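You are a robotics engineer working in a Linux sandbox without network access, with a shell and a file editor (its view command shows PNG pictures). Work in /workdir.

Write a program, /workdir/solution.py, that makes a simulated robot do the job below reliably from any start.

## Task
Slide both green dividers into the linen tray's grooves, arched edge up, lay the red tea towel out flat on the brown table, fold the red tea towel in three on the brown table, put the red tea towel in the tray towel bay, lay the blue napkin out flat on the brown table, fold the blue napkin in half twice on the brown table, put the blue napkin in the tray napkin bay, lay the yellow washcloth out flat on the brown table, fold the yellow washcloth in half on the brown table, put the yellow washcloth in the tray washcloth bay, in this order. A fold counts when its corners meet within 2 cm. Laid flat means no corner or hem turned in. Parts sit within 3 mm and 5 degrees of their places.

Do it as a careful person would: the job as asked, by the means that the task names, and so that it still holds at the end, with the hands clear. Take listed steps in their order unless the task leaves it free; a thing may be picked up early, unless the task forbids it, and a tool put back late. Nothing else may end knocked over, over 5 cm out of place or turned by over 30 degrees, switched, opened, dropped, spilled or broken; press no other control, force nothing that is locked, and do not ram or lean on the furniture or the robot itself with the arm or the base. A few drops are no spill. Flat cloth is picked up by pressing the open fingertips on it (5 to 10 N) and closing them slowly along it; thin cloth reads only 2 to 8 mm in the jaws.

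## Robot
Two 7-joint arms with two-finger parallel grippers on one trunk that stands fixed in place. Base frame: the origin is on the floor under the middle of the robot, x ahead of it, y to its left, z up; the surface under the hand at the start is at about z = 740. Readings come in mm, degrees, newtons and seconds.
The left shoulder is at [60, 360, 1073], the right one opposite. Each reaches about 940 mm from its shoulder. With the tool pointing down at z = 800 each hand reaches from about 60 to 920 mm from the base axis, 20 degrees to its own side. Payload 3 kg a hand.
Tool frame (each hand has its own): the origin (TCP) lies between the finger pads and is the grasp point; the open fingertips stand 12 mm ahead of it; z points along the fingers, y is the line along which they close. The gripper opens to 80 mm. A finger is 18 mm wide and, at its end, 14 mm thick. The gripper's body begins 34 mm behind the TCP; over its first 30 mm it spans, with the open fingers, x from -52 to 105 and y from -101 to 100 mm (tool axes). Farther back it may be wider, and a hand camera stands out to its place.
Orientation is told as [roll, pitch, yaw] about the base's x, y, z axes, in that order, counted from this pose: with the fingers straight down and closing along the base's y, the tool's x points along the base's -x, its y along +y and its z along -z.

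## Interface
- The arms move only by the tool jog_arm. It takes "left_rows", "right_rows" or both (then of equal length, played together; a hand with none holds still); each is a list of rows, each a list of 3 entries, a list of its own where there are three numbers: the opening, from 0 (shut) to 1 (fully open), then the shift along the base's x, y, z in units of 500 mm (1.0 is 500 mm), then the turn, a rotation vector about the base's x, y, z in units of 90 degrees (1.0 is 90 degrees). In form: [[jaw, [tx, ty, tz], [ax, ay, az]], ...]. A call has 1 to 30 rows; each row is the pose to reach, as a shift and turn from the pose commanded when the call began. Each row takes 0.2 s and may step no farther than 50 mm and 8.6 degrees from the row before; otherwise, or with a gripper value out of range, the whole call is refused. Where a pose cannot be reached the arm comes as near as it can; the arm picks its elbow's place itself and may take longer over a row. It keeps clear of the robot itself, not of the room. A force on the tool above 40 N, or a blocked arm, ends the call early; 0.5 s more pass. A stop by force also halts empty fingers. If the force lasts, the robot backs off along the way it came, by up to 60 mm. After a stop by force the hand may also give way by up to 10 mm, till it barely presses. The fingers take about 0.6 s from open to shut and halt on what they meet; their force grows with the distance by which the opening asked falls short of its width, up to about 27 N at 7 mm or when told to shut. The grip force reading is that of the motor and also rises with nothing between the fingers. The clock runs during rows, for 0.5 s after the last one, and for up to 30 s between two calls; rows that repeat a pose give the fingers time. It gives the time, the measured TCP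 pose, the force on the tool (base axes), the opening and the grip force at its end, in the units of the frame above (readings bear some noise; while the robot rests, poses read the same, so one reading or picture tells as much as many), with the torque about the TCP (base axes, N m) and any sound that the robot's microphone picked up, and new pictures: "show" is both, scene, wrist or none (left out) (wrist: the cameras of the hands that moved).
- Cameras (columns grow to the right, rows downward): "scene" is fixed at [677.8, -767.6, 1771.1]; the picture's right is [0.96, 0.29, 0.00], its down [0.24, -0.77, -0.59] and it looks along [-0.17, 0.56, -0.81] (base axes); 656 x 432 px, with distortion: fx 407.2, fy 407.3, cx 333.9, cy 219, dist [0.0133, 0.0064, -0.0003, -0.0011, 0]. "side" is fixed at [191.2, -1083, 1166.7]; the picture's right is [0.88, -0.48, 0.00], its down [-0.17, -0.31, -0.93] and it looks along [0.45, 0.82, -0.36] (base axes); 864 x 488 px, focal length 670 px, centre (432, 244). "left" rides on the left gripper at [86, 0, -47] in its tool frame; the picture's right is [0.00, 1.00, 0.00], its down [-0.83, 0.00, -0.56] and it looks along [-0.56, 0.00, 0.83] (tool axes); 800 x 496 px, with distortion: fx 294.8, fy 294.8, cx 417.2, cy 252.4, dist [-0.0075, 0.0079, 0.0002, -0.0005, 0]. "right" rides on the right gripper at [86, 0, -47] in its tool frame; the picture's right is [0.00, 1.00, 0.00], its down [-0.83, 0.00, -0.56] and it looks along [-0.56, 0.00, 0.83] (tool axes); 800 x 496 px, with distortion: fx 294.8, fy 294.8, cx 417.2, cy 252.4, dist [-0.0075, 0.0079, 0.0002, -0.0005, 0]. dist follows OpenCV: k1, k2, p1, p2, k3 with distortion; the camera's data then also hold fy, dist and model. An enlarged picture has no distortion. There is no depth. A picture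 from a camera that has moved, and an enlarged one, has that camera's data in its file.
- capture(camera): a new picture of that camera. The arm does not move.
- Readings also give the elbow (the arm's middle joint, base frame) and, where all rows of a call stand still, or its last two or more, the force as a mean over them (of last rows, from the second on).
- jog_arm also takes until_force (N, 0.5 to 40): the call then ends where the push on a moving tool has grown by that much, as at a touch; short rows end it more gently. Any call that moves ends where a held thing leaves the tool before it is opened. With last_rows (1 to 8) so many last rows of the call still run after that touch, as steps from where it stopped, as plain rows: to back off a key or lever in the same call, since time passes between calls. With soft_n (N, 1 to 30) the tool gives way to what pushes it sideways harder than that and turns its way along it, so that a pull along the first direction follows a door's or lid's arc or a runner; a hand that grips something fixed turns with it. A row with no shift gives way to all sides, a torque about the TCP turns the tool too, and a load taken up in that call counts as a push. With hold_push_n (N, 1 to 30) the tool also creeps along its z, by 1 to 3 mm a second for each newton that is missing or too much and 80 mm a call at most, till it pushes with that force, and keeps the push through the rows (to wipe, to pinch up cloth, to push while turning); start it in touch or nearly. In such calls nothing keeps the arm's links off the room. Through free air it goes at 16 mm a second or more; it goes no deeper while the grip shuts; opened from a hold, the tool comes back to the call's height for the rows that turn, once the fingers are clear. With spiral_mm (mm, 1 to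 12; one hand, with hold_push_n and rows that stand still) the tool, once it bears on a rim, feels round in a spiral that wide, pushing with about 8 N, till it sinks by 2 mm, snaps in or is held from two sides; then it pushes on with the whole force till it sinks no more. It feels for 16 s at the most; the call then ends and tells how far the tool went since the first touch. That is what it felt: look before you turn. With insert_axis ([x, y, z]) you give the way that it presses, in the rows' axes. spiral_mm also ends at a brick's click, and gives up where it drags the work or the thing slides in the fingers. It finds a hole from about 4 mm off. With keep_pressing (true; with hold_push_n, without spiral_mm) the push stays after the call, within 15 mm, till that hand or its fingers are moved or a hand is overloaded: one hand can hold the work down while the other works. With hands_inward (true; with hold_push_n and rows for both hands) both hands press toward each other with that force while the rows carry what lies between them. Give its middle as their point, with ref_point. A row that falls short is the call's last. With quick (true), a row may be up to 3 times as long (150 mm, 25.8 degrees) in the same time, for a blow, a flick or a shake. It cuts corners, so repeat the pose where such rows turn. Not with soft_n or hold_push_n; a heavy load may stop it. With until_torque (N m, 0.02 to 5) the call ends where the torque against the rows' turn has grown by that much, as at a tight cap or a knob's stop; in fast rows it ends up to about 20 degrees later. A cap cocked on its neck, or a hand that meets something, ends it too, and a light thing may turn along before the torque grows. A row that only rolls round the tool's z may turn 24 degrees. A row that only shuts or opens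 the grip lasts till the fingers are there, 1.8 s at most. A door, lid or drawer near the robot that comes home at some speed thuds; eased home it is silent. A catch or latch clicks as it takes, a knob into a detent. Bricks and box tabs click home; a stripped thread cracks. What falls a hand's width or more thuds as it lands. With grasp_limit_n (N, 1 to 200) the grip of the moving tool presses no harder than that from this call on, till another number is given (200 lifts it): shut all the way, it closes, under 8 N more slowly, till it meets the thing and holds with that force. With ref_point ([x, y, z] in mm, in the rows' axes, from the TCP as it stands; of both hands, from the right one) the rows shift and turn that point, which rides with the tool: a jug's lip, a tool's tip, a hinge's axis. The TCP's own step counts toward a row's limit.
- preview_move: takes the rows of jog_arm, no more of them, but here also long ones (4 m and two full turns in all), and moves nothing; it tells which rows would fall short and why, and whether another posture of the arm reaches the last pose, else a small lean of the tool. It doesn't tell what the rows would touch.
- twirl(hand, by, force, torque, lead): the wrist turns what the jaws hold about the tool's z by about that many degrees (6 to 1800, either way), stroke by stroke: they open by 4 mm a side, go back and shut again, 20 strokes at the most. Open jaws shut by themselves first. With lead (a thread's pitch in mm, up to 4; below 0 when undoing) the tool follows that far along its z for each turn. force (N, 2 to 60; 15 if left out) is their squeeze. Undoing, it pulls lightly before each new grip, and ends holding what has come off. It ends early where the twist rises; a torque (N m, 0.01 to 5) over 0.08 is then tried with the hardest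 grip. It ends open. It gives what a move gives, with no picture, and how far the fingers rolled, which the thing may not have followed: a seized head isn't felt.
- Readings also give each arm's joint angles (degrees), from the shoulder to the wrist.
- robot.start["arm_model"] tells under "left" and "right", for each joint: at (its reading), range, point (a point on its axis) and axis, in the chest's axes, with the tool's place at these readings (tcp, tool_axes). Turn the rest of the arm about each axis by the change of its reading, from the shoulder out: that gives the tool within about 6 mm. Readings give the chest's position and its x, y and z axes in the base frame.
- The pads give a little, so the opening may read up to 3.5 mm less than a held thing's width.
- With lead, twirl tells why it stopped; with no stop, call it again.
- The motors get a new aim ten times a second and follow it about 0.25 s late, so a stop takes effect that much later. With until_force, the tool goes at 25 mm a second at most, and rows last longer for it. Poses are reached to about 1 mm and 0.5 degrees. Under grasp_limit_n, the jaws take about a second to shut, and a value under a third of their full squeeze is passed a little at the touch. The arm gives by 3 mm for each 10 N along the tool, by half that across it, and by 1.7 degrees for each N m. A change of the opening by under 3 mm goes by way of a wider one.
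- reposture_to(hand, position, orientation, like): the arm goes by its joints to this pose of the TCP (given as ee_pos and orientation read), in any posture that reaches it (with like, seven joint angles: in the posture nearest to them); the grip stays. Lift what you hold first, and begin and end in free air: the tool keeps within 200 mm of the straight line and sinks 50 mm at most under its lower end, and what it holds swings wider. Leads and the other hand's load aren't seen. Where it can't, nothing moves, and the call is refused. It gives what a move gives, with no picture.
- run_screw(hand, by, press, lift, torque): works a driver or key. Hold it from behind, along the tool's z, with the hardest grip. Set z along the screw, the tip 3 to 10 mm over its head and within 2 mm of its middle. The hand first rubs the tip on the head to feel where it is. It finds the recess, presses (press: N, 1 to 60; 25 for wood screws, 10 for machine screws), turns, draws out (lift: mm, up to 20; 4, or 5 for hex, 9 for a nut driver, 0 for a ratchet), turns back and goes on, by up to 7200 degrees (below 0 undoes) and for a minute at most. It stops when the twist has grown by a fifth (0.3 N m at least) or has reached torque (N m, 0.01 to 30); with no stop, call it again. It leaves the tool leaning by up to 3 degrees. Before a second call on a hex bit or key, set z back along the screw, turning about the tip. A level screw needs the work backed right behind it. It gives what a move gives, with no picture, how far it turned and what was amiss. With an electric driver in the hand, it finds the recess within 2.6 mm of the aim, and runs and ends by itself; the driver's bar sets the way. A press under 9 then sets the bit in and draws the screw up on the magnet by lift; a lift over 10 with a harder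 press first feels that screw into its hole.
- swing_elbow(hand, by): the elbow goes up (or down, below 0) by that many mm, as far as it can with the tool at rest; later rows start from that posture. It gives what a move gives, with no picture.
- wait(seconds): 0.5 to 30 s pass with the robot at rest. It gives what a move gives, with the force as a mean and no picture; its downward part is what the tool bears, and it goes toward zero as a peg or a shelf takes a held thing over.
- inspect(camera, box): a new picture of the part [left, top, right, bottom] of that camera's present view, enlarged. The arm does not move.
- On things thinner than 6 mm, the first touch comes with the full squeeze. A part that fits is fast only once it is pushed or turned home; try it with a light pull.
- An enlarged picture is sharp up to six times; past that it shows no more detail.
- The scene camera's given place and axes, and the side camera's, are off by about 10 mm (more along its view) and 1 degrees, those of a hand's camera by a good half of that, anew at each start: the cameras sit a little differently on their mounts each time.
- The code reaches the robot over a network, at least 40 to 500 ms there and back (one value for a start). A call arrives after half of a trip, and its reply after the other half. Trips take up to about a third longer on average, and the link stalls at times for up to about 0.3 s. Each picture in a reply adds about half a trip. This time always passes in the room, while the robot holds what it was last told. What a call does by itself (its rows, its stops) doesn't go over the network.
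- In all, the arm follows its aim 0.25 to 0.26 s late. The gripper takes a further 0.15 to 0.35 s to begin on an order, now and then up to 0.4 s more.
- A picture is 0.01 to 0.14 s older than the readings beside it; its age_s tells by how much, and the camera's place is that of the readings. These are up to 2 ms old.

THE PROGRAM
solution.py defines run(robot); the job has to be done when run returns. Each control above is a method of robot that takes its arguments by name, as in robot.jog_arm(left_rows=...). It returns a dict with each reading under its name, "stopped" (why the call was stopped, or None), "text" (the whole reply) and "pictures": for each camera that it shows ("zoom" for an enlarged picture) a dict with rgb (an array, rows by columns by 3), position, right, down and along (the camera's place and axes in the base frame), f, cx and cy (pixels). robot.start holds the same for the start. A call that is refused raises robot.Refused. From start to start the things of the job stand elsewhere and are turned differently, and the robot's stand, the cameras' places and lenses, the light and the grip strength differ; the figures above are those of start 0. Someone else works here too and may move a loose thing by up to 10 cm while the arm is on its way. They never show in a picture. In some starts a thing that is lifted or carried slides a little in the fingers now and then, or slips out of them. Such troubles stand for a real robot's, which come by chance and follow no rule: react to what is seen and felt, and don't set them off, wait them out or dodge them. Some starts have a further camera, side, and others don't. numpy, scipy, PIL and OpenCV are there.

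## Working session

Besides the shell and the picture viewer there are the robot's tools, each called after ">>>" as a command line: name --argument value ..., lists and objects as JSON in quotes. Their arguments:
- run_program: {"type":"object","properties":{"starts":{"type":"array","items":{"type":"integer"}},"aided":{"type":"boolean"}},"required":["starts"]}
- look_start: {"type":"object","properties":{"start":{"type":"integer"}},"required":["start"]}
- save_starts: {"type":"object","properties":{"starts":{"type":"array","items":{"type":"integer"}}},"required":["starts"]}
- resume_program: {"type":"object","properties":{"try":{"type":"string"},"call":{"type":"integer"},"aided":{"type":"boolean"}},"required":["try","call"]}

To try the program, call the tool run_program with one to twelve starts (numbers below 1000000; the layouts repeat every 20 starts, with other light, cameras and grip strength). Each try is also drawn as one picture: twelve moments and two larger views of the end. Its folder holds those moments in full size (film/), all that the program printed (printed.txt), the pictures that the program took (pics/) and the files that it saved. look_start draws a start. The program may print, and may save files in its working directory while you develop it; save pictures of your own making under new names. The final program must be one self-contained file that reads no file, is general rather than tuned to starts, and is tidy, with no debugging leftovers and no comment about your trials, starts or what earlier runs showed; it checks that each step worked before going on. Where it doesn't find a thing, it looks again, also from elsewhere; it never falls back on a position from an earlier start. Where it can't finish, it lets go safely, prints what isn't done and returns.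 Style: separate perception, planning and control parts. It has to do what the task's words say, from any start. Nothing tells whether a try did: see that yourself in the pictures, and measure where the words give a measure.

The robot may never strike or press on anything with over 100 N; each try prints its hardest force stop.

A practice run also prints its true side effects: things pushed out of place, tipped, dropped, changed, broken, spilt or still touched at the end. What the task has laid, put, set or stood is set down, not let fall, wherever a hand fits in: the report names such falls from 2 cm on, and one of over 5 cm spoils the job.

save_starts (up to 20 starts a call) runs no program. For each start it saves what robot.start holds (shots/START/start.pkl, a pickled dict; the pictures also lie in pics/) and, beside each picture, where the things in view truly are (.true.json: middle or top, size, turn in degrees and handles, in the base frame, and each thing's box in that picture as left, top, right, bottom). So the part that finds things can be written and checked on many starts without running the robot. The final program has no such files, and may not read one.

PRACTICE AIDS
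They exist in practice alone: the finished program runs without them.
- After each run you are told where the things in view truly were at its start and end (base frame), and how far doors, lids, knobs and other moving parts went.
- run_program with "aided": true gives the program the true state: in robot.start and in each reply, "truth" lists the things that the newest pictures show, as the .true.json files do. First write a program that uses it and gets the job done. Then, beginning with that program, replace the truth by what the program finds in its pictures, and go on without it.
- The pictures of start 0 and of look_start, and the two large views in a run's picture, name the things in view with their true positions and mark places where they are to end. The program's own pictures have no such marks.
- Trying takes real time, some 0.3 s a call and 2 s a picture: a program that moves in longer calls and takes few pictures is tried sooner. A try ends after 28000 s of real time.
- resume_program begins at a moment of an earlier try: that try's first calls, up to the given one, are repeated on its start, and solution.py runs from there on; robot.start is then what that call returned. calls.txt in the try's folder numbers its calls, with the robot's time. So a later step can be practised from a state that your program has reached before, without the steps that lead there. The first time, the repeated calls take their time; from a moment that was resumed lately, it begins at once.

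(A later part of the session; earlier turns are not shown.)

View /workdir/v/a.png

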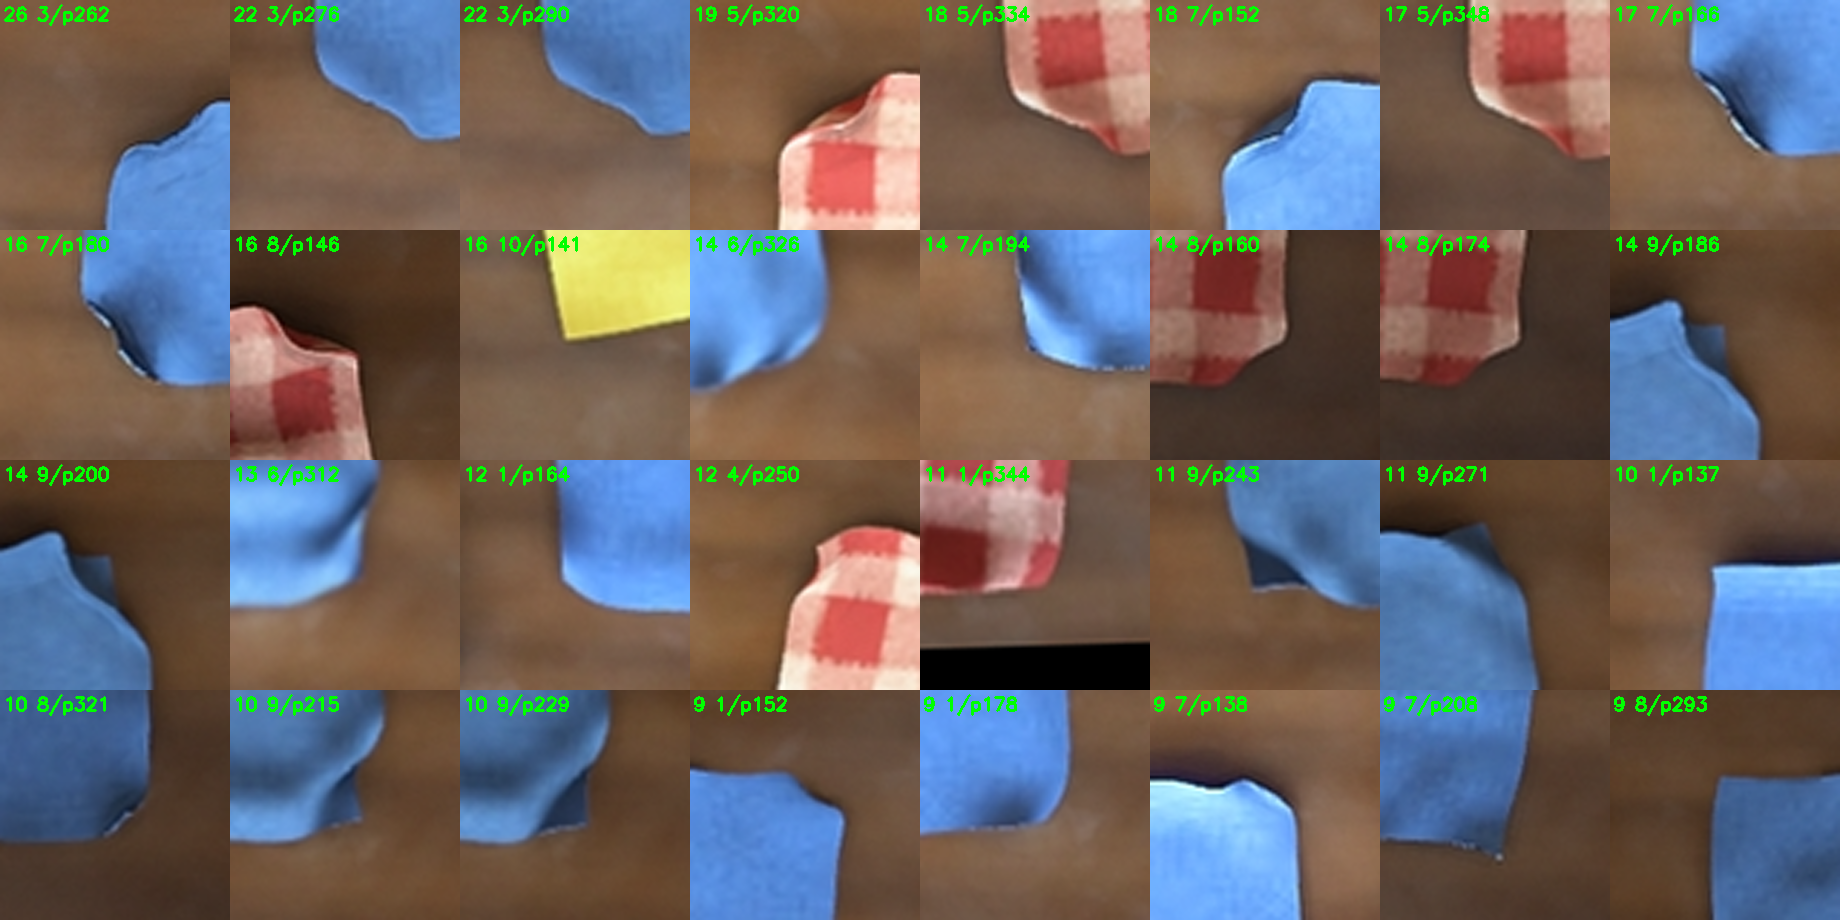

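```bash
cd /workdir; ls; wc -l src/*.py dev/*.py; cat src/a_base.py src/f_cloth_plan.py
```

```text
__pycache__
dev
pics
runs
shots
solution.py
src
start0
v
   109 src/a_base.py
   141 src/b_camera.py
   211 src/c_rigid.py
   126 src/d_cloth.py
   170 src/e_plan.py
   257 src/f_cloth_plan.py
   155 src/g_arms.py
    73 src/h_scene.py
   187 src/i_dividers.py
   280 src/j_cloth.py
    84 src/k_linen.py
     7 src/z_job.py
    48 dev/cal2.py
    73 dev/cal_test.py
    19 dev/col.py
    39 dev/dbg2.py
    17 dev/dc.py
    44 dev/debug.py
    43 dev/dry.py
     9 dev/dv.py
    15 dev/e1.py
    25 dev/e2.py
    20 dev/e3.py
   116 dev/e4.py
    18 dev/e5.py
    60 dev/e6.py
     4 dev/ed.py
    18 dev/ev.py
    12 dev/folds.py
     1 dev/keys.py
    61 dev/lib0.py
    94 dev/lib1.py
    11 dev/mont.py
   118 dev/per1.py
    10 dev/pick.py
    11 dev/sheet.py
    11 dev/summ.py
    23 dev/t.py
    11 dev/x1.py
    32 dev/x2.py
    41 dev/x3.py
    25 dev/x4.py
    64 dev/x5.py
  2893 total
"""Fits the linen tray's two dividers, then spreads, folds and stows three cloths.

Lengths are in mm, angles in degrees, places in the robot's base frame. The parts:
geometry, perception (pictures to poses and outlines), planning (poses and outlines to
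grasps and paths), control (the arms) and the job that ties them together.
"""
import itertools
import math
from collections import namedtuple

import cv2
import numpy as np
from scipy import ndimage
from scipy.optimize import least_squares
from scipy.spatial.transform import Rotation

# The robot.
HANDS = ("left", "right")
SHOULDER = {"left": (60.0, 360.0, 1073.0), "right": (60.0, -360.0, 1073.0)}
ARM_LENGTH, ARM_FOLDED = 719.0, 235.0  # shoulder to wrist, at the most and at the least
WRIST_BACK, WRIST_ASIDE = 207.0, 88.0  # the wrist, from the TCP
FINGERTIP = 12.3                       # ahead of the TCP
FULL_OPENING = 80.0
CAMERA_AT = np.array([86.0, 0.0, -47.0])
CAMERA_ALONG = np.array([-0.559, 0.0, 0.829])
NOMINAL_TABLE = 740.0

# The tray and its dividers.
TRAY_LENGTH, TRAY_WIDTH = 580.0, 313.0
TRAY_RIM, TRAY_FLOOR = 45.0, 8.0       # above the table
GROOVE_AT, RIB_OUTSIDE = 98.0, 12.4    # from the tray's middle, from the groove's middle
BAY_PITCH = 191.5
DIVIDER_THICK, DIVIDER_LENGTH, DIVIDER_HEIGHT = 10.0, 292.0, 52.0
ARCH_RUN, ARCH_RISE = 36.0, 15.0
REST_LENGTH, REST_WIDTH = 180.0, 80.0

# The cloths, in the order of their bays. A fold turns over the hem that lies farthest along a
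# way, by a share of the cloth's extent, and leaves the cloth so long along x and y. The folded
# cloth is carried by the end that lies farthest along its handle.
Fold = namedtuple("Fold", "way share lifts layers extent")
Cloth = namedtuple("Cloth", "name colour length width thick handle folds")
TOWEL = Cloth("red tea towel", "red", 420.0, 252.0, 1.3, (0, -1),
              (Fold((1, 0), 0.66, 1, 2, (280, 262)), Fold((-1, 0), 1, 1, 3, (140, 262))))
NAPKIN = Cloth("blue napkin", "blue", 290.0, 290.0, 0.9, (0, 1),
               (Fold((-1, 0), 1, 1, 2, (146, 292)), Fold((0, 1), 1, 2, 4, (146, 146))))
WASHCLOTH = Cloth("yellow washcloth", "yellow", 260.0, 260.0, 3.1, (0, 1),
                  (Fold((1, 0), 1, 1, 2, (130, 260)),))
CLOTHS = (TOWEL, NAPKIN, WASHCLOTH)


class Unfinished(Exception):
    """A step could not be brought to its end."""


# ======================================================================================
# Geometry
# ======================================================================================

UP = np.array([0.0, 0.0, 1.0])
Pose = namedtuple("Pose", "at axes")


def vec(*values):
    return np.array(values, float)


def size(v):
    return float(np.linalg.norm(v))


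def unit(v):
    return np.asarray(v, float) / max(size(v), 1e-9)


def lifted(xy, z):
    """The point or points with these x and y at height z."""
    xy = np.asarray(xy, float)[..., :2]
    return np.concatenate([xy, np.full(xy.shape[:-1] + (1,), float(z))], axis=-1)


def heading(v):
    return math.degrees(math.atan2(v[1], v[0]))


def toward(angle):
    return vec(math.cos(math.radians(angle)), math.sin(math.radians(angle)))


def left_of(v):
    return vec(-v[1], v[0])


def cross2(a, b):
    return a[..., 0] * b[..., 1] - a[..., 1] * b[..., 0]


def turn(axis, angle):
    return Rotation.from_rotvec(unit(axis) * math.radians(angle)).as_matrix()


def angle_of(rotation):
    return math.degrees(Rotation.from_matrix(rotation).magnitude())


def tool(yaw=0.0, pitch=0.0, roll=0.0):
    """The tool's axes for an orientation as the robot tells it."""
    return (Rotation.from_euler("xyz", [roll, pitch, yaw], degrees=True).as_matrix()
            @ np.diag([-1.0, 1.0, -1.0]))


# ======================================================================================
# Planning: where to pinch a cloth
# ======================================================================================

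# A pinch: where the inner pad stands on the cloth, and the way from the hem into the cloth.
Pinch = namedtuple("Pinch", "at inward")
# A way to open a cloth; for each pinch, the belief that it takes one of the cloth's corners.
Move = namedtuple("Move", "score kind pinches beliefs")
# What the last move left: where the pinched spots were let go, with those beliefs.
Laid = namedtuple("Laid", "kind spots beliefs")
BITE = 30.0


def diagonal(cloth):
    return math.hypot(cloth.length, cloth.width)


def coverage(outline, cloth):
    return outline.area / (cloth.length * cloth.width)


def footing(outline, pinch):
    """The share of the inner fingertip that would stand on the cloth."""
    grid = np.array(list(itertools.product((1, 6, 11), (-7, -3, 0, 3, 7))))
    return outline.covers(pinch.at + grid @ np.array([pinch.inward, left_of(pinch.inward)])).mean()


def tip_pinch(outline, tip, deeper=0):
    """A pinch that closes along the middle line of a tip."""
    for bite in BITE + deeper + np.arange(2, 50, 4):
        pinch = Pinch(tip.at + bite * tip.inward, tip.inward)
        if footing(outline, pinch) > 0.9:
            break
    return pinch


def hem_pinch(outline, tip, sense, along, start=11, deeper=0):
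    """A pinch across a hem that leaves a tip counter-clockwise (1) or clockwise (-1)."""
    for run, slant in sorted(itertools.product(range(start, start + 50, 4), (0, 25, 50)),
                             key=lambda option: option[0] + option[1] / 2):
        inward = toward(heading(along) + sense * (90 - slant))
        border = outline.points[(tip.index + sense * run) % len(outline.points)]
        pinch = Pinch(border + (BITE + deeper) * inward, inward)
        if footing(outline, pinch) > 0.85:
            break
    return pinch


def end_pinches(outline, a, b, deeper=0):
    """Pinches at both ends of the hem that runs counter-clockwise from one tip to another."""
    along = unit(b.at - a.at)
    return hem_pinch(outline, a, 1, along, deeper=deeper), hem_pinch(outline, b, -1, -along, deeper=deeper)


def middle_pinch(outline, a, b):
    """A pinch across the border, halfway between two neighbouring corners."""
    arc, inward = outline.arc(a.index, b.index), left_of(unit(b.at - a.at))
    middle = arc[abs((arc - (a.at + b.at) / 2) @ left_of(inward)) < 12]
    return Pinch(middle.mean(0) + BITE * inward, inward)


def heap_pinch(outline, inward, allowed=True):
    """A pinch near the middle of a heap, with both fingers on it if there is room."""
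    depth = ndimage.distance_transform_edt(outline.mask) * allowed
    spots = outline.plan.xy[depth >= min(25, depth.max())]
    return Pinch(spots[np.argmin(np.linalg.norm(spots - outline.centre, axis=1))] + 15 * inward, inward)


def side_toward(outline, way):
    """The outline's four corners, with those of the side that lies farthest along a way in the middle."""
    corners = outline.corners()
    k = max(range(4), key=lambda k: (corners[k - 1].at + corners[k].at) @ way)
    return [corners[(k + n) % 4] for n in (-2, -1, 0, 1)]


def hunches(outline, laid):
    """For each tip, the belief that it is a corner which comes from how the cloth was laid down."""
    beliefs = np.zeros(len(outline.tips))
    if laid and outline.tips:
        places = np.array([tip.at for tip in outline.tips])
        gaps = np.linalg.norm(places[:, None] - laid.spots, axis=2)
        # What hung lowest is a corner, and lies farthest from where the hands let go.
        hung = gaps[:, 0] if laid.kind == "trail" else places[:, 0]
        beliefs[np.argmax(hung)] = 0.55
        for spot, belief, gap in zip(laid.spots, laid.beliefs, gaps.T):
            outermost = np.where(gap < 75, (places - spot) @ unit(spot - outline.centre), -99)
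            if gap.min() < 75:
                beliefs[np.argmax(outermost)] = 0.8 * belief
    return beliefs


def hem_moves(outline, cloth, laid, deeper):
    """Spreads by two tips that one of the cloth's own hems seems to join."""
    nearly_flat = coverage(outline, cloth) > 0.8
    for (a, hunch_a), (b, hunch_b) in itertools.permutations(zip(outline.tips, hunches(outline, laid)), 2):
        arc, span, way = outline.arc(a.index, b.index), size(b.at - a.at), unit(b.at - a.at)
        if not 170 < span < 1.06 * cloth.length or len(arc) > 1.5 * span:
            continue
        beliefs = (max(a.trueness * bell(1 - a.arms[1] @ way, 0.1), hunch_a),
                   max(b.trueness * bell(1 + b.arms[0] @ way, 0.1), hunch_b))
        straight = bell(np.quantile(abs(cross2(way, arc - a.at)), 0.75), 0.05 * span)
        sharp = min(1.0, (180 - max(a.angle, b.angle)) / 70)
        whole = max(bell(span / side - 0.99, 0.07) for side in (cloth.length, cloth.width))
        score = straight * sharp * (0.25 + 0.75 * max(beliefs)) * (0.3 + 0.3 * min(beliefs) + 0.4 * whole)
        if span > 1.15 * cloth.width:
            score *= 0 if nearly_flat else 0.6
        if laid and len(laid.spots) == 2 and all(min(size(tip.at - spot) for spot in laid.spots) < 75 for tip in (a, b)):
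            score *= 0.7 if nearly_flat else 0
        handy = 1 - abs(way[0]) * (0.2 + np.clip(a.at[1] - 150, 0, 200) / 800)
        yield Move(score * handy, "hem", end_pinches(outline, a, b, deeper), beliefs)


def straight_run(outline, tip, sense):
    """How far the border keeps its direction from a tip on."""
    points = outline.points[(tip.index + sense * np.arange(160)) % len(outline.points)]
    return int(np.argmax(np.r_[abs(cross2(tip.arms[sense > 0], points - tip.at)) > 10, True]))


def slant_moves(outline, cloth, laid, deeper):
    """A spread by both ends of a drawn-out cloth; a square's off its diagonal, to part its corners."""
    if not laid or laid.kind != "trail" or len(outline.tips) < 2:
        return
    ends = max(itertools.combinations(zip(outline.tips, hunches(outline, laid)), 2),
               key=lambda pair: size(pair[0][0].at - pair[1][0].at))
    (a, hunch_a), (b, hunch_b) = sorted(ends, key=lambda end: -end[0].angle if end[0].angle < 105 else 0)[::-1]
    if size(a.at - b.at) < 0.68 * diagonal(cloth):
        return
    second, belief = tip_pinch(outline, b, deeper), max(b.trueness, hunch_b)
    if cloth.length == cloth.width:
        sense = max((-1, 1), key=lambda s: straight_run(outline, b, s) * abs(cross2(unit(a.at - b.at), b.arms[s > 0])))
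        start = int(np.clip(straight_run(outline, b, sense) - 20, 55, 110))
        second, belief = hem_pinch(outline, b, sense, b.arms[sense > 0], start, deeper), 0
    yield Move(0.33, "slant", (tip_pinch(outline, a, deeper), second), (max(a.trueness, hunch_a), belief))


def trail_moves(outline, cloth, laid, deeper):
    """Draws by one tip, best a corner that stands far out."""
    for tip, hunch in zip(outline.tips, hunches(outline, laid)):
        belief = max(tip.trueness, hunch)
        score = 0.08 + 0.07 * belief + 0.04 * size(tip.at - outline.centre) / 200
        yield Move(score / (3 if coverage(outline, cloth) > 0.8 else 1), "trail",
                   (tip_pinch(outline, tip, deeper),), (belief,))
    yield Move(0.02, "trail", (heap_pinch(outline, vec(1, 0)),), (0,))


def opening_moves(outline, cloth, laid, tried, deeper):
    """All ways to open a cloth further, the best first; what was tried on a like shape counts less."""
    def worth(move):
        middle = np.mean([pinch.at for pinch in move.pinches], axis=0)
        return move.score * 0.5 ** sum(
            kind == move.kind and size(spot - middle) < 35 and abs(area / outline.area - 1) < 0.12
            for kind, spot, area in tried)

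    return sorted((move for moves in (hem_moves, slant_moves, trail_moves)
                   for move in moves(outline, cloth, laid, deeper) if move.score > 0.01), key=worth, reverse=True)


# ======================================================================================
# Planning: the hands' poses and paths for cloth
# ======================================================================================

Grip = namedtuple("Grip", "pinch yaw pose")


def tip_pose(xy, z, axes):
    """The tool pose that has the fingertips at this place."""
    return Pose(lifted(xy, z) - FINGERTIP * axes[:, 2], axes)


def tipped(way, angle):
    """The turn that leans a gripper's body toward a level direction."""
    return turn(lifted(left_of(way), 0), angle)


def leaning(hand, pose, most=50):
    """The pose with the fingers slanted from or toward the shoulder as far as reach demands."""
    axis = np.cross(lifted(pose.at - SHOULDER[hand], 0), UP) * np.sign(stretch(hand, pose) - ARM_LENGTH / 2)
    for angle in range(0, most + 1, 2):
        leant = Pose(pose.at, turn(axis, angle) @ pose.axes)
        if ARM_FOLDED < stretch(hand, leant) < ARM_LENGTH - 15:
            break
    return leant


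def plan_grip(hand, pinch, z, outward=None):
    """How a hand can make a pinch at height z, with its camera outward if that is given; or None."""
    options = []
    for yaw, lean in itertools.product(heading(pinch.inward) + vec(90, -90), (0, 4, -4, 8, -8, 16, -16)):
        pose = tip_pose(pinch.at, z + 7 * abs(math.sin(math.radians(lean))),
                        turn(lifted(pinch.inward, 0), lean) @ tool(yaw))
        if feasible(hand, pose) and reach_margin(hand, pose) > 14:
            cost = abs(lean) / 8 + abs(twist(hand, pose)) / 200
            options.append((cost + (0 if outward is None else 4 * toward(yaw) @ outward), Grip(pinch, yaw, pose)))
    return min(options, key=lambda option: option[0])[1] if options else None


def plan_single(pinch, z):
    """The grip of the hand that reaches a pinch better, by that hand's name; or None."""
    grips = {hand: plan_grip(hand, pinch, z) for hand in HANDS}
    hand = max(filter(grips.get, HANDS), key=lambda hand: reach_margin(hand, grips[hand].pose), default=None)
    return hand and {hand: grips[hand]}


def body_extent(yaw, way):
    """How far an upright gripper's body reaches from its fingers in this direction."""
    ahead = toward(yaw) @ way
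    return max(52 * ahead, -105 * ahead) + 101 * abs(cross2(toward(yaw), way))


def plan_pairs(pinches, z):
    """The ways to share two pinches between the hands, those that need the least swing first."""
    options = []
    for left, right in (pinches, pinches[::-1]):
        way = unit(left.at - right.at)
        grips = {"left": plan_grip("left", left, z, way), "right": plan_grip("right", right, z, -way)}
        if way[1] > -0.25 and all(grips.values()) and size(left.at - right.at) > 20 + (
                body_extent(grips["left"].yaw, -way) + body_extent(grips["right"].yaw, way)):
            options.append((-way[1], grips))
    return [grips for _, grips in sorted(options, key=lambda option: option[0])]


def pair_steps(grips, middle, z, span, bearing=90.0, tilt=0.0):
    """Both hands' poses with their line, right to left, at this bearing and the fingers tilted ahead."""
    swing = bearing - heading(grips["left"].pinch.at - grips["right"].pinch.at)
    slant = tipped(toward(bearing + 90), tilt)
    return {hand: tip_pose(middle + sign * span / 2 * toward(bearing), z, slant @ tool(grips[hand].yaw + swing))
            for hand, sign in zip(HANDS, (1, -1))}


def in_step(*stages):
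    """Paths for the hands from a list of poses that they are to pass together."""
    return {hand: [stage[hand] for stage in stages] for hand in stages[0]}


def fold_arc(start, end, z, end_z):
    """Fingertip places along an arch that carries a hem over and comes in low, the flap stretched."""
    for share, height in ((0.02, 0.08), (0.12, 0.22), (0.3, 0.32), (0.5, 0.32), (0.72, 0.2), (0.9, 0.05), (1, 0)):
        yield start + share * (end - start), z + share * (end_z - z) + height * size(end - start)


def fold_targets(grips, corners, share):
    """Where each pinch is to land so that the hem, laid out flat, meets its place."""
    before, a, b, after = (tip.at for tip in corners)
    a_to, b_to = a + share * (before - a), b + share * (after - b)
    along, along_to = unit(b - a), unit(b_to - a_to)
    return {hand: (a_to + b_to) / 2 + (grip.pinch.at - (a + b) / 2) @ along * along_to - BITE * left_of(along_to)
            for hand, grip in grips.items()}


def closing_pose(grip, opening, height):
    """The pose with the inner pad in its place and the outer finger tipped down beside a stack."""
    inward = lifted(grip.pinch.inward, 0)
    slant = tipped(-grip.pinch.inward, math.degrees(math.asin(height / (max(opening, 18) + 14))))
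    pad = grip.pose.at + FINGERTIP * grip.pose.axes[:, 2]
    axes = slant @ grip.pose.axes
    return Pose(pad - slant @ inward * opening / 2 - FINGERTIP * axes[:, 2], axes)
```

```bash
cd /workdir; cat src/j_cloth.py
```

```text
# ======================================================================================
# Control: handling cloth
# ======================================================================================

ASIDE = {"left": Pose(vec(330, 470, 1120), tool(-90)), "right": Pose(vec(400, -380, 1050), tool(60))}


class ClothHands:
    """The elementary moves on cloth: look, pinch, let go, trail, spread, turn over and lay in."""

    PRESS, TAUT, TILT, STROKE = 7.0, 8.0, 14.0, 45.0

    def __init__(self, arms, scene):
        self.arms, self.scene, self.z = arms, scene, scene.table_z
        self.places, self.misses = {}, 0

    # Looking.

    def outline_in(self, view, cloth, around):
        plan = Plan(view, around, 430, self.z + cloth.thick + 1)
        x, y = np.moveaxis(plan.xy, -1, 0)
        area = (x > self.scene.near_x + 3) & (x < self.scene.near_x + 690) & (y < self.scene.wall_y - 4)
        mask = cloth_mask(plan, cloth.colour, area & (y > self.scene.tray.middle[1] + TRAY_WIDTH / 2 + 12))
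        return None if mask is None else Outline(plan, mask)

    def view_of(self, spot, yaw=0):
        hand = "left" if spot[1] > -60 else "right"
        target = lifted((spot[0], min(spot[1], self.scene.wall_y - 190)), self.z)
        pose = viewpoint(target + 110 * lifted(toward(yaw), 0), 500, yaw, 24)
        if not feasible(hand, pose):
            pose = overhead(hand, target, 500, yaw, 20)
        self.clear_for([hand])
        return self.arms.view_from(hand, pose, 0.95)

    def look(self, cloth):
        """The cloth's whole outline, from above where it was last seen or put, or else elsewhere."""
        near = self.scene.near_x
        spot, others = self.places[cloth], [vec(near + 200, 100), vec(near + 380, 380), vec(near + 250, -200)]
        for attempt in range(7):
            outline = self.outline_in(self.view_of(spot, -90 * (attempt % 3 == 2)), cloth, spot)
            if outline and not outline.cut_off:
                self.places[cloth] = outline.centre
                return outline
            spot = outline.box().mean(0) if outline else others[attempt % 3]
        raise Unfinished(f"the {cloth.name} was not found")

    def left_behind(self, cloth, hand, pinch):
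        """True if cloth still lies where the hem lay that this hand has just raised."""
        plan = Plan(self.arms.view(hand), pinch.at, 130, self.z + cloth.thick)
        depth, aside = (plan.xy - pinch.at) @ pinch.inward + BITE, abs((plan.xy - pinch.at) @ left_of(pinch.inward))
        sure, _ = cloth_tones(plan, plan.seen & (depth < 25) & (depth > -80) & (aside < 45))
        return sure[cloth.colour][(depth > 2) & (depth < 22) & (aside < 25)].mean() > 0.12

    # Holding.

    def clear_for(self, hands):
        """Sends an idle hand out of the way."""
        for hand in HANDS:
            if hand not in hands and not self.arms.fly(hand, ASIDE[hand]):
                self.arms.go(hand, ASIDE[hand])

    def hover(self, grips):
        """Brings the hands over their pinches, a little apart and the farther one first."""
        middle = np.mean([grip.pose.at for grip in grips.values()], axis=0)
        poses = {hand: leaning(hand, Pose(grip.pose.at + 45 * unit(grip.pose.at - middle) + 130 * UP, grip.pose.axes))
                 for hand, grip in sorted(grips.items(), key=lambda item: -item[1].pose.at[0])}
        for busy in (grips, ()):
            self.clear_for(busy)
            if all(self.arms.fly(hand, pose) for hand, pose in poses.items()):
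                return True
        return False

    def holding(self, cloth, hands):
        return all(0.6 * cloth.thick + 0.4 < self.arms.width(hand) < 17 for hand in hands)

    def pinch(self, cloth, grips, layers=1):
        """Presses the fingertips down and shuts them slowly, the inner one staying in its place."""
        arms = self.arms
        opening = BITE + (10 if layers == 1 else 5)
        stack = 0 if layers == 1 else layers * cloth.thick - 0.3 + 0.4 * min(self.misses, 2)

        def stage(placed, left_open, height=0.0):
            return {hand: Step(*raised(closing_pose(grip, placed, stack), height + sunk[hand]), left_open)
                    for hand, grip in grips.items()}

        sunk = dict.fromkeys(grips, layers * cloth.thick)
        if not arms.move(in_step(stage(opening, opening, 50), stage(opening, opening, 9)), step=36, hold=1):
            self.let_go(grips)
            return False
        stages, width = [stage(opening, opening, 9)] * 4, opening
        sunk = {hand: height + 9 for hand, height in sunk.items()}
        for _ in range(3):
            widths = [*np.arange(width, 7, -5), 0]
            for before, after in zip(widths, widths[1:]):
                stages += [stage(max(after, 3), before), stage(max(after, 3), after)]
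            if arms.move(in_step(*stages, stage(3, 0)), hold_push_n=self.PRESS, insert_axis=[0, 0, -1]):
                break
            stages, width = [], min(map(arms.width, grips))
            sunk = {hand: arms.aim[hand].at[2] - closing_pose(grip, width, stack).at[2] for hand, grip in grips.items()}
        held = self.holding(cloth, grips)
        self.misses = 0 if held else self.misses + 1
        if not held:
            self.let_go(grips)
        return held

    def let_go(self, hands, stroke=(0, 0), opening=34):
        """Opens the fingers and rises; a stroke first brushes flat the hem that stood between them."""
        arms = self.arms
        arms.move({hand: [Step(opening=opening)] for hand in hands})
        beyond = {hand: Pose(arms.aim[hand].at + (*stroke, 0), arms.aim[hand].axes) for hand in hands}
        self.mark("open", hands)
        arms.move({hand: [leaning(hand, pose), leaning(hand, raised(pose, 25))] for hand, pose in beyond.items()}, step=14)
        arms.move({hand: [leaning(hand, raised(pose, 125))] for hand, pose in beyond.items()})

    def carry(self, cloth, paths, **options):
        """Moves hands that hold cloth; if one loses it, the others put it down."""
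        arms = self.arms
        if arms.move(paths, **options) and all(arms.width(hand) > 0.7 for hand in paths):
            return True
        arms.move({hand: [leaning(hand, Pose(lifted(arms.aim[hand].at, self.z + 90), arms.aim[hand].axes), 20)]
                   for hand in paths})
        self.let_go(paths)
        return False

    def peel(self, cloth, grips, layers):
        """Pinches the end of a stack and raises it a little; puts it back unless all layers came."""
        (hand, grip), = grips.items()
        if not (self.hover(grips) and self.pinch(cloth, grips, layers)):
            return False

        def at(run, height):
            return leaning(hand, tip_pose(grip.pinch.at + run * grip.pinch.inward, self.z + height, tool(grip.yaw)))

        if not self.carry(cloth, {hand: [at(5, 22), at(28, 52), at(62, 72)]}, step=22):
            return False
        if not self.left_behind(cloth, hand, grip.pinch):
            return True
        self.misses += 1
        self.arms.move({hand: [at(25, 25), at(0, layers * cloth.thick + 5)]}, step=18)
        self.let_go(grips, -self.STROKE * grip.pinch.inward, 24)
        return False

    # Moves.

    def shift(self, cloth, grips, spot):
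        """Lifts a heap of cloth and puts it down at a spot."""
        (hand, grip), = grips.items()
        if not (self.hover(grips) and self.pinch(cloth, grips)):
            return False
        self.places[cloth] = spot
        path = [tip_pose(grip.pinch.at, self.z + 240, tool(grip.yaw)), tip_pose(spot, self.z + 240, tool(-90)),
                tip_pose(spot, self.z + 25, tool(-90))]
        if not self.carry(cloth, {hand: [leaning(hand, pose) for pose in path]}):
            return False
        self.let_go(grips)
        return True

    def trail(self, cloth, grips):
        """Lets the cloth hang from one pinch and draws it out along the table's near side."""
        (hand, grip), = grips.items()
        if not self.pinch(cloth, grips):
            return None
        length, way = diagonal(cloth), vec(0, 1 if hand == "left" else -1)
        middle = self.places[cloth] = vec(self.scene.near_x + 135, 90)
        end = middle + way * length / 2
        start = end - way * (length + 60)

        def at(xy, height, yaw=-135 * way[1]):
            return leaning(hand, tip_pose(xy, self.z + height, tool(yaw)))

        if not (self.carry(cloth, {hand: [at(grip.pinch.at, 0.7 * length, grip.yaw), at(start, length + 15)]}, hold=3)
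                and self.carry(cloth, {hand: [at(start + 60 * way, length - 35), at(end - 35 * way, 28), at(end, 9)]},
                               step=36)):
            return None
        self.let_go(grips)
        return {hand: end}

    def spread_stages(self, cloth, grips, slack):
        """The poses that lift a cloth by two pinches, and a maker of those over its laying place."""
        scene, (left, right) = self.scene, (grips[hand].pinch.at for hand in HANDS)
        span, bearing, middle = size(left - right) + self.TAUT, 90 + (heading(left - right) + 90) % 360 - 180, (left + right) / 2
        drop = cloth.length if span < 1.15 * cloth.width else cloth.width
        breadth = max(span + 14, cloth.width)
        end = vec(385 if drop > 300 else 410,
                  min(scene.rest_y + (36 if drop > 300 else 48) + breadth / 2, scene.wall_y - 240 - breadth / 2))

        def at(run, height, span, tilt):
            return pair_steps(grips, end + (run, 0), self.z + height, span, tilt=tilt)

        run = next(run for run in np.arange(1.3 * drop + 60, 0, -10) if all(
            reach_margin(hand, pose) > 12 for hand, pose in at(run, drop + 20, span + slack, 35).items()))
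        eased = np.clip(bearing, 55, 125)
        swung = middle + abs(bearing - eased) / 70 * (vec(520, end[1]) - middle)
        lift = [pair_steps(grips, middle, self.z + 18, span, bearing),
                pair_steps(grips, swung, self.z + 90, span, eased),
                pair_steps(grips, swung, self.z + 0.6 * drop, span, (eased + 90) / 2),
                pair_steps(grips, (swung + end + (run, 0)) / 2, self.z + drop + 20, span, 90, 18),
                at(run, drop + 20, span, 35)]
        return [{hand: leaning(hand, pose) for hand, pose in stage.items()} for stage in lift], at, run, drop, span

    def can_spread(self, cloth, grips, slack):
        down = {hand: grip.pose for hand, grip in grips.items()}
        return self.hover(grips) and self.arms.can_move(in_step(down, *self.spread_stages(cloth, grips, slack)[0]))

    def spread(self, cloth, grips, slack):
        """Lifts the cloth by two pinches, pulls them taut and lays it down toward the robot."""
        arms = self.arms
        lift, at, run, drop, span = self.spread_stages(cloth, grips, slack)
        if not self.pinch(cloth, grips):
            return None
        self.places[cloth] = (at(0, 0, 0, 0)["left"].at + (drop / 2 - BITE, 0, 0))[:2]
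        if not self.carry(cloth, in_step(*lift), step=42):
            return None
        if slack:
            arms.move(in_step(at(run, drop + 20, span + slack, 35)), step=5, until_force=3)
            span = arms.pose("left").at[1] - arms.pose("right").at[1] - 2
        down = at(0, cloth.thick + 4, span, 0)
        if not self.carry(cloth, in_step(at(run, drop + 10, span, 35), at(run - 50, drop - 40, span, 35),
                                         at(50, 28, span, 0), down), step=34):
            return None
        self.mark("laid", grips)
        self.let_go(grips, (-self.STROKE, 0), 24)
        return {hand: pose.at[:2] for hand, pose in down.items()}

    def turn_over(self, cloth, grips, targets, fold):
        """Carries a pinched hem over to the targets, kept taut if two hands hold it."""
        if not (self.peel(cloth, grips, fold.lifts) if fold.lifts > 1
                else self.hover(grips) and self.pinch(cloth, grips)):
            return False
        middle = np.mean([grip.pinch.at for grip in grips.values()], axis=0)
        onward = unit(np.mean(list(targets.values()), axis=0) - middle)
        tilt = self.TILT * (cloth.thick < 2)
        end_z = self.z + fold.layers * cloth.thick + 5 + tilt / 2
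        paths = {}
        for hand, grip in grips.items():
            pull = unit(grip.pinch.at - middle) * self.TAUT / 2
            arc = list(fold_arc(grip.pinch.at + pull, targets[hand] + pull, self.z, end_z))
            paths[hand] = [leaning(hand, tip_pose(xy, z, tipped(onward, tilt * min(k / 4, 1)) @ tool(grip.yaw)), 16)
                           for k, (xy, z) in enumerate(arc)][2 * (fold.lifts > 1):]
        if not self.carry(cloth, paths, step=24):
            return False
        self.mark("laid", grips)
        self.let_go(grips, self.STROKE * onward, 24)
        return True

    def lay_in(self, cloth, grip, length):
        """Lets a folded cloth hang from one end and lays it lengthwise into its bay."""
        tray, floor_z = self.scene.tray, self.z + TRAY_FLOOR
        bay, hang = tray.bay(CLOTHS.index(cloth)), length - BITE
        way = tray.across * np.sign(tray.across @ cloth.handle)
        end, start = bay + way * (length / 2 - BITE), bay - way * (length / 2 + 2)
        clear_z = floor_z + DIVIDER_HEIGHT + hang + 45

        def at(xy, z, yaw=grip.yaw + heading(way) - heading(-grip.pinch.inward), tilt=0):
            return leaning("right", tip_pose(xy, z, tipped(way, tilt) @ tool(yaw)))

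        if not self.peel(cloth, {"right": grip}, cloth.folds[-1].layers):
            return False
        over = self.places[cloth] = grip.pinch.at + max(0.8 * hang, 70) * grip.pinch.inward
        if not self.carry(cloth, {"right": [at(over, self.z + hang, grip.yaw), at(over, clear_z, grip.yaw)]}, step=30):
            return False
        self.mark("hang", ["right"])
        self.places[cloth] = bay
        if not (self.carry(cloth, {"right": [at(bay, clear_z)]}, step=32, hold=3)
                and self.carry(cloth, {"right": [at(bay, floor_z + hang + 22), at(start, floor_z + hang + 22)]},
                               step=22, hold=2)):
            return False
        self.mark("in", ["right"])
        if not self.carry(cloth, {"right": [at(start + 6 * way, floor_z + hang), at(start + 45 * way, floor_z + hang - 25),
                                            at(end - 25 * way, floor_z + 40, tilt=7), at(end, floor_z + 15, tilt=7)]},
                          step=18):
            return False
        self.mark("down", ["right"])
        room = (TRAY_WIDTH - length) / 2 + BITE - 44
        self.let_go(["right"], min(room, self.STROKE) * way, 22)
        return True

    def mark(self, what, hands):
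        pass
```

```bash
cd /workdir; cat src/k_linen.py src/d_cloth.py
```

```text
# ======================================================================================
# Control: one cloth from heap to bay
# ======================================================================================

class Linen:
    """Spreads, folds and stows the cloths, judging each move by a new look."""

    def __init__(self, arms, scene):
        self.arms, self.scene, self.z = arms, scene, scene.table_z
        self.hands = ClothHands(arms, scene)
        self.waiting = list(CLOTHS)
        for cloth in CLOTHS:
            outline = self.hands.outline_in(scene.first_views["left"], cloth, SURVEY_AT["left"])
            self.hands.places[cloth] = outline.centre if outline else SURVEY_AT["left"][:2]

    def make_room(self, cloth):
        """Moves the cloths that wait their turn to free spots along the wall."""
        scene, places = self.scene, self.hands.places
        for other in self.waiting:
            for _ in range(3):
                free = [spot for spot in (vec(scene.near_x + run, scene.wall_y - 135) for run in (430, 160))
                        if all(size(spot - places[one]) > 200 for one in self.waiting if one is not other)]
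                if other is cloth or not free or places[other][1] > scene.wall_y - 185:
                    break
                grip = plan_grip("left", heap_pinch(self.hands.look(other), vec(1, 0)), self.z)
                if grip:
                    self.hands.shift(other, {"left": grip}, free[0])

    def flatten(self, cloth):
        laid, tried = None, []
        for _ in range(30):
            self.make_room(cloth)
            outline = self.hands.look(cloth)
            if is_flat(outline, cloth):
                return outline
            laid = self.open_out(cloth, outline, laid, tried)
        raise Unfinished(f"the {cloth.name} would not lie flat")

    def open_out(self, cloth, outline, laid, tried):
        """Makes the best move that the arms can manage; tells how it left the cloth."""
        hands = self.hands
        for move in opening_moves(outline, cloth, laid, tried, 8 * (hands.misses % 3)):
            if max(pinch.at[1] for pinch in move.pinches) > self.scene.wall_y - 125:
                continue
            if move.kind == "trail":
                grips = plan_single(move.pinches[0], self.z)
                if not (grips and hands.hover(grips)):
                    continue
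                spots = hands.trail(cloth, grips)
            else:
                slack = 70 if move.kind == "slant" else 0 if coverage(outline, cloth) > 0.85 and min(move.beliefs) > 0.3 else 35
                grips = next((grips for grips in plan_pairs(move.pinches, self.z)
                              if hands.can_spread(cloth, grips, slack)), None)
                if not grips:
                    continue
                spots = hands.spread(cloth, grips, slack)
            tried.append((move.kind, np.mean([pinch.at for pinch in move.pinches], axis=0), outline.area))
            if not spots:
                return laid if hands.misses else None
            beliefs = [next(belief for pinch, belief in zip(move.pinches, move.beliefs) if pinch is grip.pinch)
                       for grip in grips.values()]
            return Laid(move.kind, np.array([spots[hand] for hand in grips]), beliefs)
        raise Unfinished(f"the {cloth.name} lies out of reach")

    def fold(self, cloth, outline, fold):
        corners = side_toward(outline, fold.way)
        if fold.lifts == 1:
            grips = next(iter(plan_pairs(end_pinches(outline, *corners[1:3]), self.z)), None)
        else:
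            grips = plan_single(middle_pinch(outline, *corners[1:3]), self.z)
        return bool(grips) and self.hands.turn_over(cloth, grips, fold_targets(grips, corners, fold.share), fold)

    def stow(self, cloth, outline):
        pinch = middle_pinch(outline, *side_toward(outline, cloth.handle)[1:3])
        grip = plan_grip("right", pinch, self.z, outward=vec(-1, 0))
        return bool(grip) and self.hands.lay_in(cloth, grip, cloth.folds[-1].extent[1])


def is_flat(outline, cloth):
    corners = side_toward(outline, (1, 0))
    sides = [size(corners[k].at - corners[k - 1].at) for k in range(4)]
    return (min(tip.trueness for tip in corners) > 0.3
            and abs(np.array(sides) - (cloth.width, cloth.length) * 2).max() < 12)

# ======================================================================================
# Perception: cloths
# ======================================================================================

Tip = namedtuple("Tip", "at index arms inward angle trueness")


def cloth_tones(plan, area):
    """For each colour, where a map shows it for sure and where it may, judged against the table."""
    rgb = cv2.GaussianBlur(plan.rgb.astype(np.float32), (0, 0), 0.8)
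    tone = np.log(rgb + 4)
    sample = tone[area][::7]
    warm, sandy = sample[:, 0] - sample[:, 1], sample[:, 1] - sample[:, 2]
    brown = ((warm > 0.08) & (warm < 0.5) & (sandy > 0.08) & (sandy < 0.55)
             & (abs(warm - sandy) < 0.2) & (sample[:, 1] < 5.1))
    tone -= np.median(sample[brown] if brown.sum() > 200 else sample, axis=0)
    u, v, light = tone[..., 0] - tone[..., 1], tone[..., 1] - tone[..., 2], tone.mean(-1)
    glaring = (rgb[..., 1] > 232) & (rgb.max(-1) > 246)
    sure = {"red": (u - v > 0.42) & (u > 0.25) & (light > -0.7),
            "blue": (u + v < -1.1) & (v < -0.45) & (light > -1),
            "yellow": (v - u > 0.55) & (u > -0.42) & (light > -0.3)
            | glaring & (rgb[..., 0] > 246) & (rgb[..., 2] < 200)}
    likely = {"red": (u - v > 0.24) & (light > -0.55) | glaring
              | (light > 0.5) & (v - u < 0.15) & (u + v > -0.75),
              "blue": (u + v < -0.8) & (v < -0.35) | glaring & (rgb[..., 2] > rgb[..., 0]),
              "yellow": (v - u > 0.3) & (u > -0.45) & (light > -0.1)
              | (v - u > 0.6) & (u > -0.3) & (light > -0.9)
              | (glaring | (light > 0.6) & (u < -0.08)) & (rgb[..., 2] <= rgb[..., 0])}
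    return {colour: morph(mask & area, cv2.MORPH_OPEN, 2) for colour, mask in sure.items()}, likely


def cloth_mask(plan, colour, area):
    """The region of a map that the cloth of this colour covers, or None."""
    area = area & plan.seen
    if area.sum() < 5000:
        return None
    sure, likely = cloth_tones(plan, area)
    if not sure[colour].any():
        return None
    distance = {name: ndimage.distance_transform_edt(~mask) for name, mask in sure.items() if mask.any()}
    nearest = distance[colour] < np.min(list(distance.values()), axis=0) + 3
    mask = likely[colour] & area & nearest & (distance[colour] < (42 if colour == "red" else 120))
    mask = morph(ndimage.binary_fill_holes(morph(mask, cv2.MORPH_CLOSE, 2)), cv2.MORPH_OPEN, 1)
    labels, count = ndimage.label(mask)
    mask = labels == 1 + np.argmax(np.bincount(labels[sure[colour]], minlength=count + 2)[1:])
    return mask if mask.sum() > 3000 else None


def fit_line(points):
    """A point on the best line, its direction from first to last, and the scatter about it."""
    middle = points.mean(0)
    _, spread, ways = np.linalg.svd(points - middle, full_matrices=False)
    return middle, ways[0] * np.sign(ways[0] @ (points[-1] - points[0])), spread[1] / math.sqrt(len(points))


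def bell(value, width):
    return math.exp(-0.5 * (value / width) ** 2)


class Outline:
    """A cloth's border on the table, counter-clockwise with a point every millimetre."""

    def __init__(self, plan, mask):
        self.plan, self.mask = plan, mask
        self.area, self.centre = float(mask.sum()), plan.xy[mask].mean(0)
        self.cut_off = (mask & ~ndimage.binary_erosion(plan.seen, iterations=3)).sum() > 20
        loop = ndimage.gaussian_filter1d(plan.place(max(contours(mask), key=len)), 1.5, axis=0, mode="wrap")
        loop = loop if cross2(loop, np.roll(loop, -1, 0)).sum() > 0 else loop[::-1]
        loop = np.vstack([loop, loop[:1]])
        run = np.r_[0, np.cumsum(np.linalg.norm(np.diff(loop, axis=0), axis=1))]
        self.points = np.column_stack([np.interp(np.arange(run[-1]), run, values) for values in loop.T])
        before = self.points - np.roll(self.points, 16, 0)
        after = np.roll(self.points, -16, 0) - self.points
        bend = np.degrees(np.arctan2(cross2(before, after), (before * after).sum(1)))
        peaks = (bend > 30) & (bend >= ndimage.maximum_filter1d(bend, 31, mode="wrap"))
        self.tips = [self.tip(index) for index in np.flatnonzero(peaks)]

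    def arc(self, first, last):
        """The border's points from one index on to another."""
        count = len(self.points)
        return self.points[(first + np.arange((last - first) % count + 1)) % count]

    def tip(self, index):
        """A bend of the border, with how much it looks like one of the cloth's own corners."""
        (a, back, rough_a), (b, on, rough_b) = (fit_line(self.arc(index - 36, index - 5)[::-1]),
                                                fit_line(self.arc(index + 5, index + 36)))
        angle, at = math.degrees(math.acos(np.clip(back @ on, -1, 1))), self.points[index]
        meet = a + back * cross2(b - a, on) / cross2(back, on) if 12 < angle < 168 else at
        blunt = np.linalg.norm(self.arc(index - 8, index + 8) - meet, axis=1).min()
        trueness = (bell(angle - 89, 12) * bell(max(blunt - 2, 0), 2.5)
                    * bell(max(rough_a, rough_b, 0.45) - 0.45, 0.8))
        inward = unit(back + on) if angle < 120 else unit(left_of(on - back))
        return Tip(meet if blunt < 4 else at, index, (back, on), inward, angle, trueness)

    def covers(self, xy):
        """True for those places that lie on the cloth."""
        column, row = np.moveaxis(np.clip(np.round(self.plan.pixel(xy)).astype(int), 0, len(self.mask) - 1), -1, 0)
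        return self.mask[row, column]

    def box(self):
        """The corners of the smallest rectangle round the cloth."""
        return cv2.boxPoints(cv2.minAreaRect(self.points.astype(np.float32))).astype(float)

    def corners(self):
        """The border's outermost points toward the four corners of its box, counter-clockwise."""
        box = self.box()
        ways = [unit(box[k] - box[k - 1]) + unit(box[k] - box[(k + 1) % 4]) for k in range(4)]
        return sorted((self.tip(int(np.argmax(self.points @ way))) for way in ways), key=lambda tip: tip.index)


class Frame:
    """The four-sided figure that an outline's straight sides make, and how far the outline strays."""

    def __init__(self, outline, way=(1, 0)):
        tips = outline.corners()
        first = max(range(4), key=lambda k: (tips[k - 1].at + tips[k].at) @ way)
        self.tips = [tips[(first + k) % 4] for k in (-2, -1, 0, 1)]
        arcs = [outline.arc(self.tips[k - 1].index, self.tips[k].index) for k in range(4)]
        lines = [fit_line(arc[len(arc) // 8:len(arc) - len(arc) // 8]) for arc in arcs]
        self.corners = np.array([a + u * cross2(b - a, v) / max(cross2(u, v), 0.1)
                                 for (a, u, _), (b, v, _) in zip(lines, lines[1:] + lines[:1])])
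        self.sides = np.linalg.norm(self.corners - np.roll(self.corners, 1, 0), axis=1)
        self.cut = np.array([np.linalg.norm(outline.points - corner, axis=1).min() * (not outline.covers(corner))
                             for corner in self.corners])
        self.bulge = max(abs(cross2(way, arc - at)).max() for arc, (at, way, _) in zip(arcs, lines))
```

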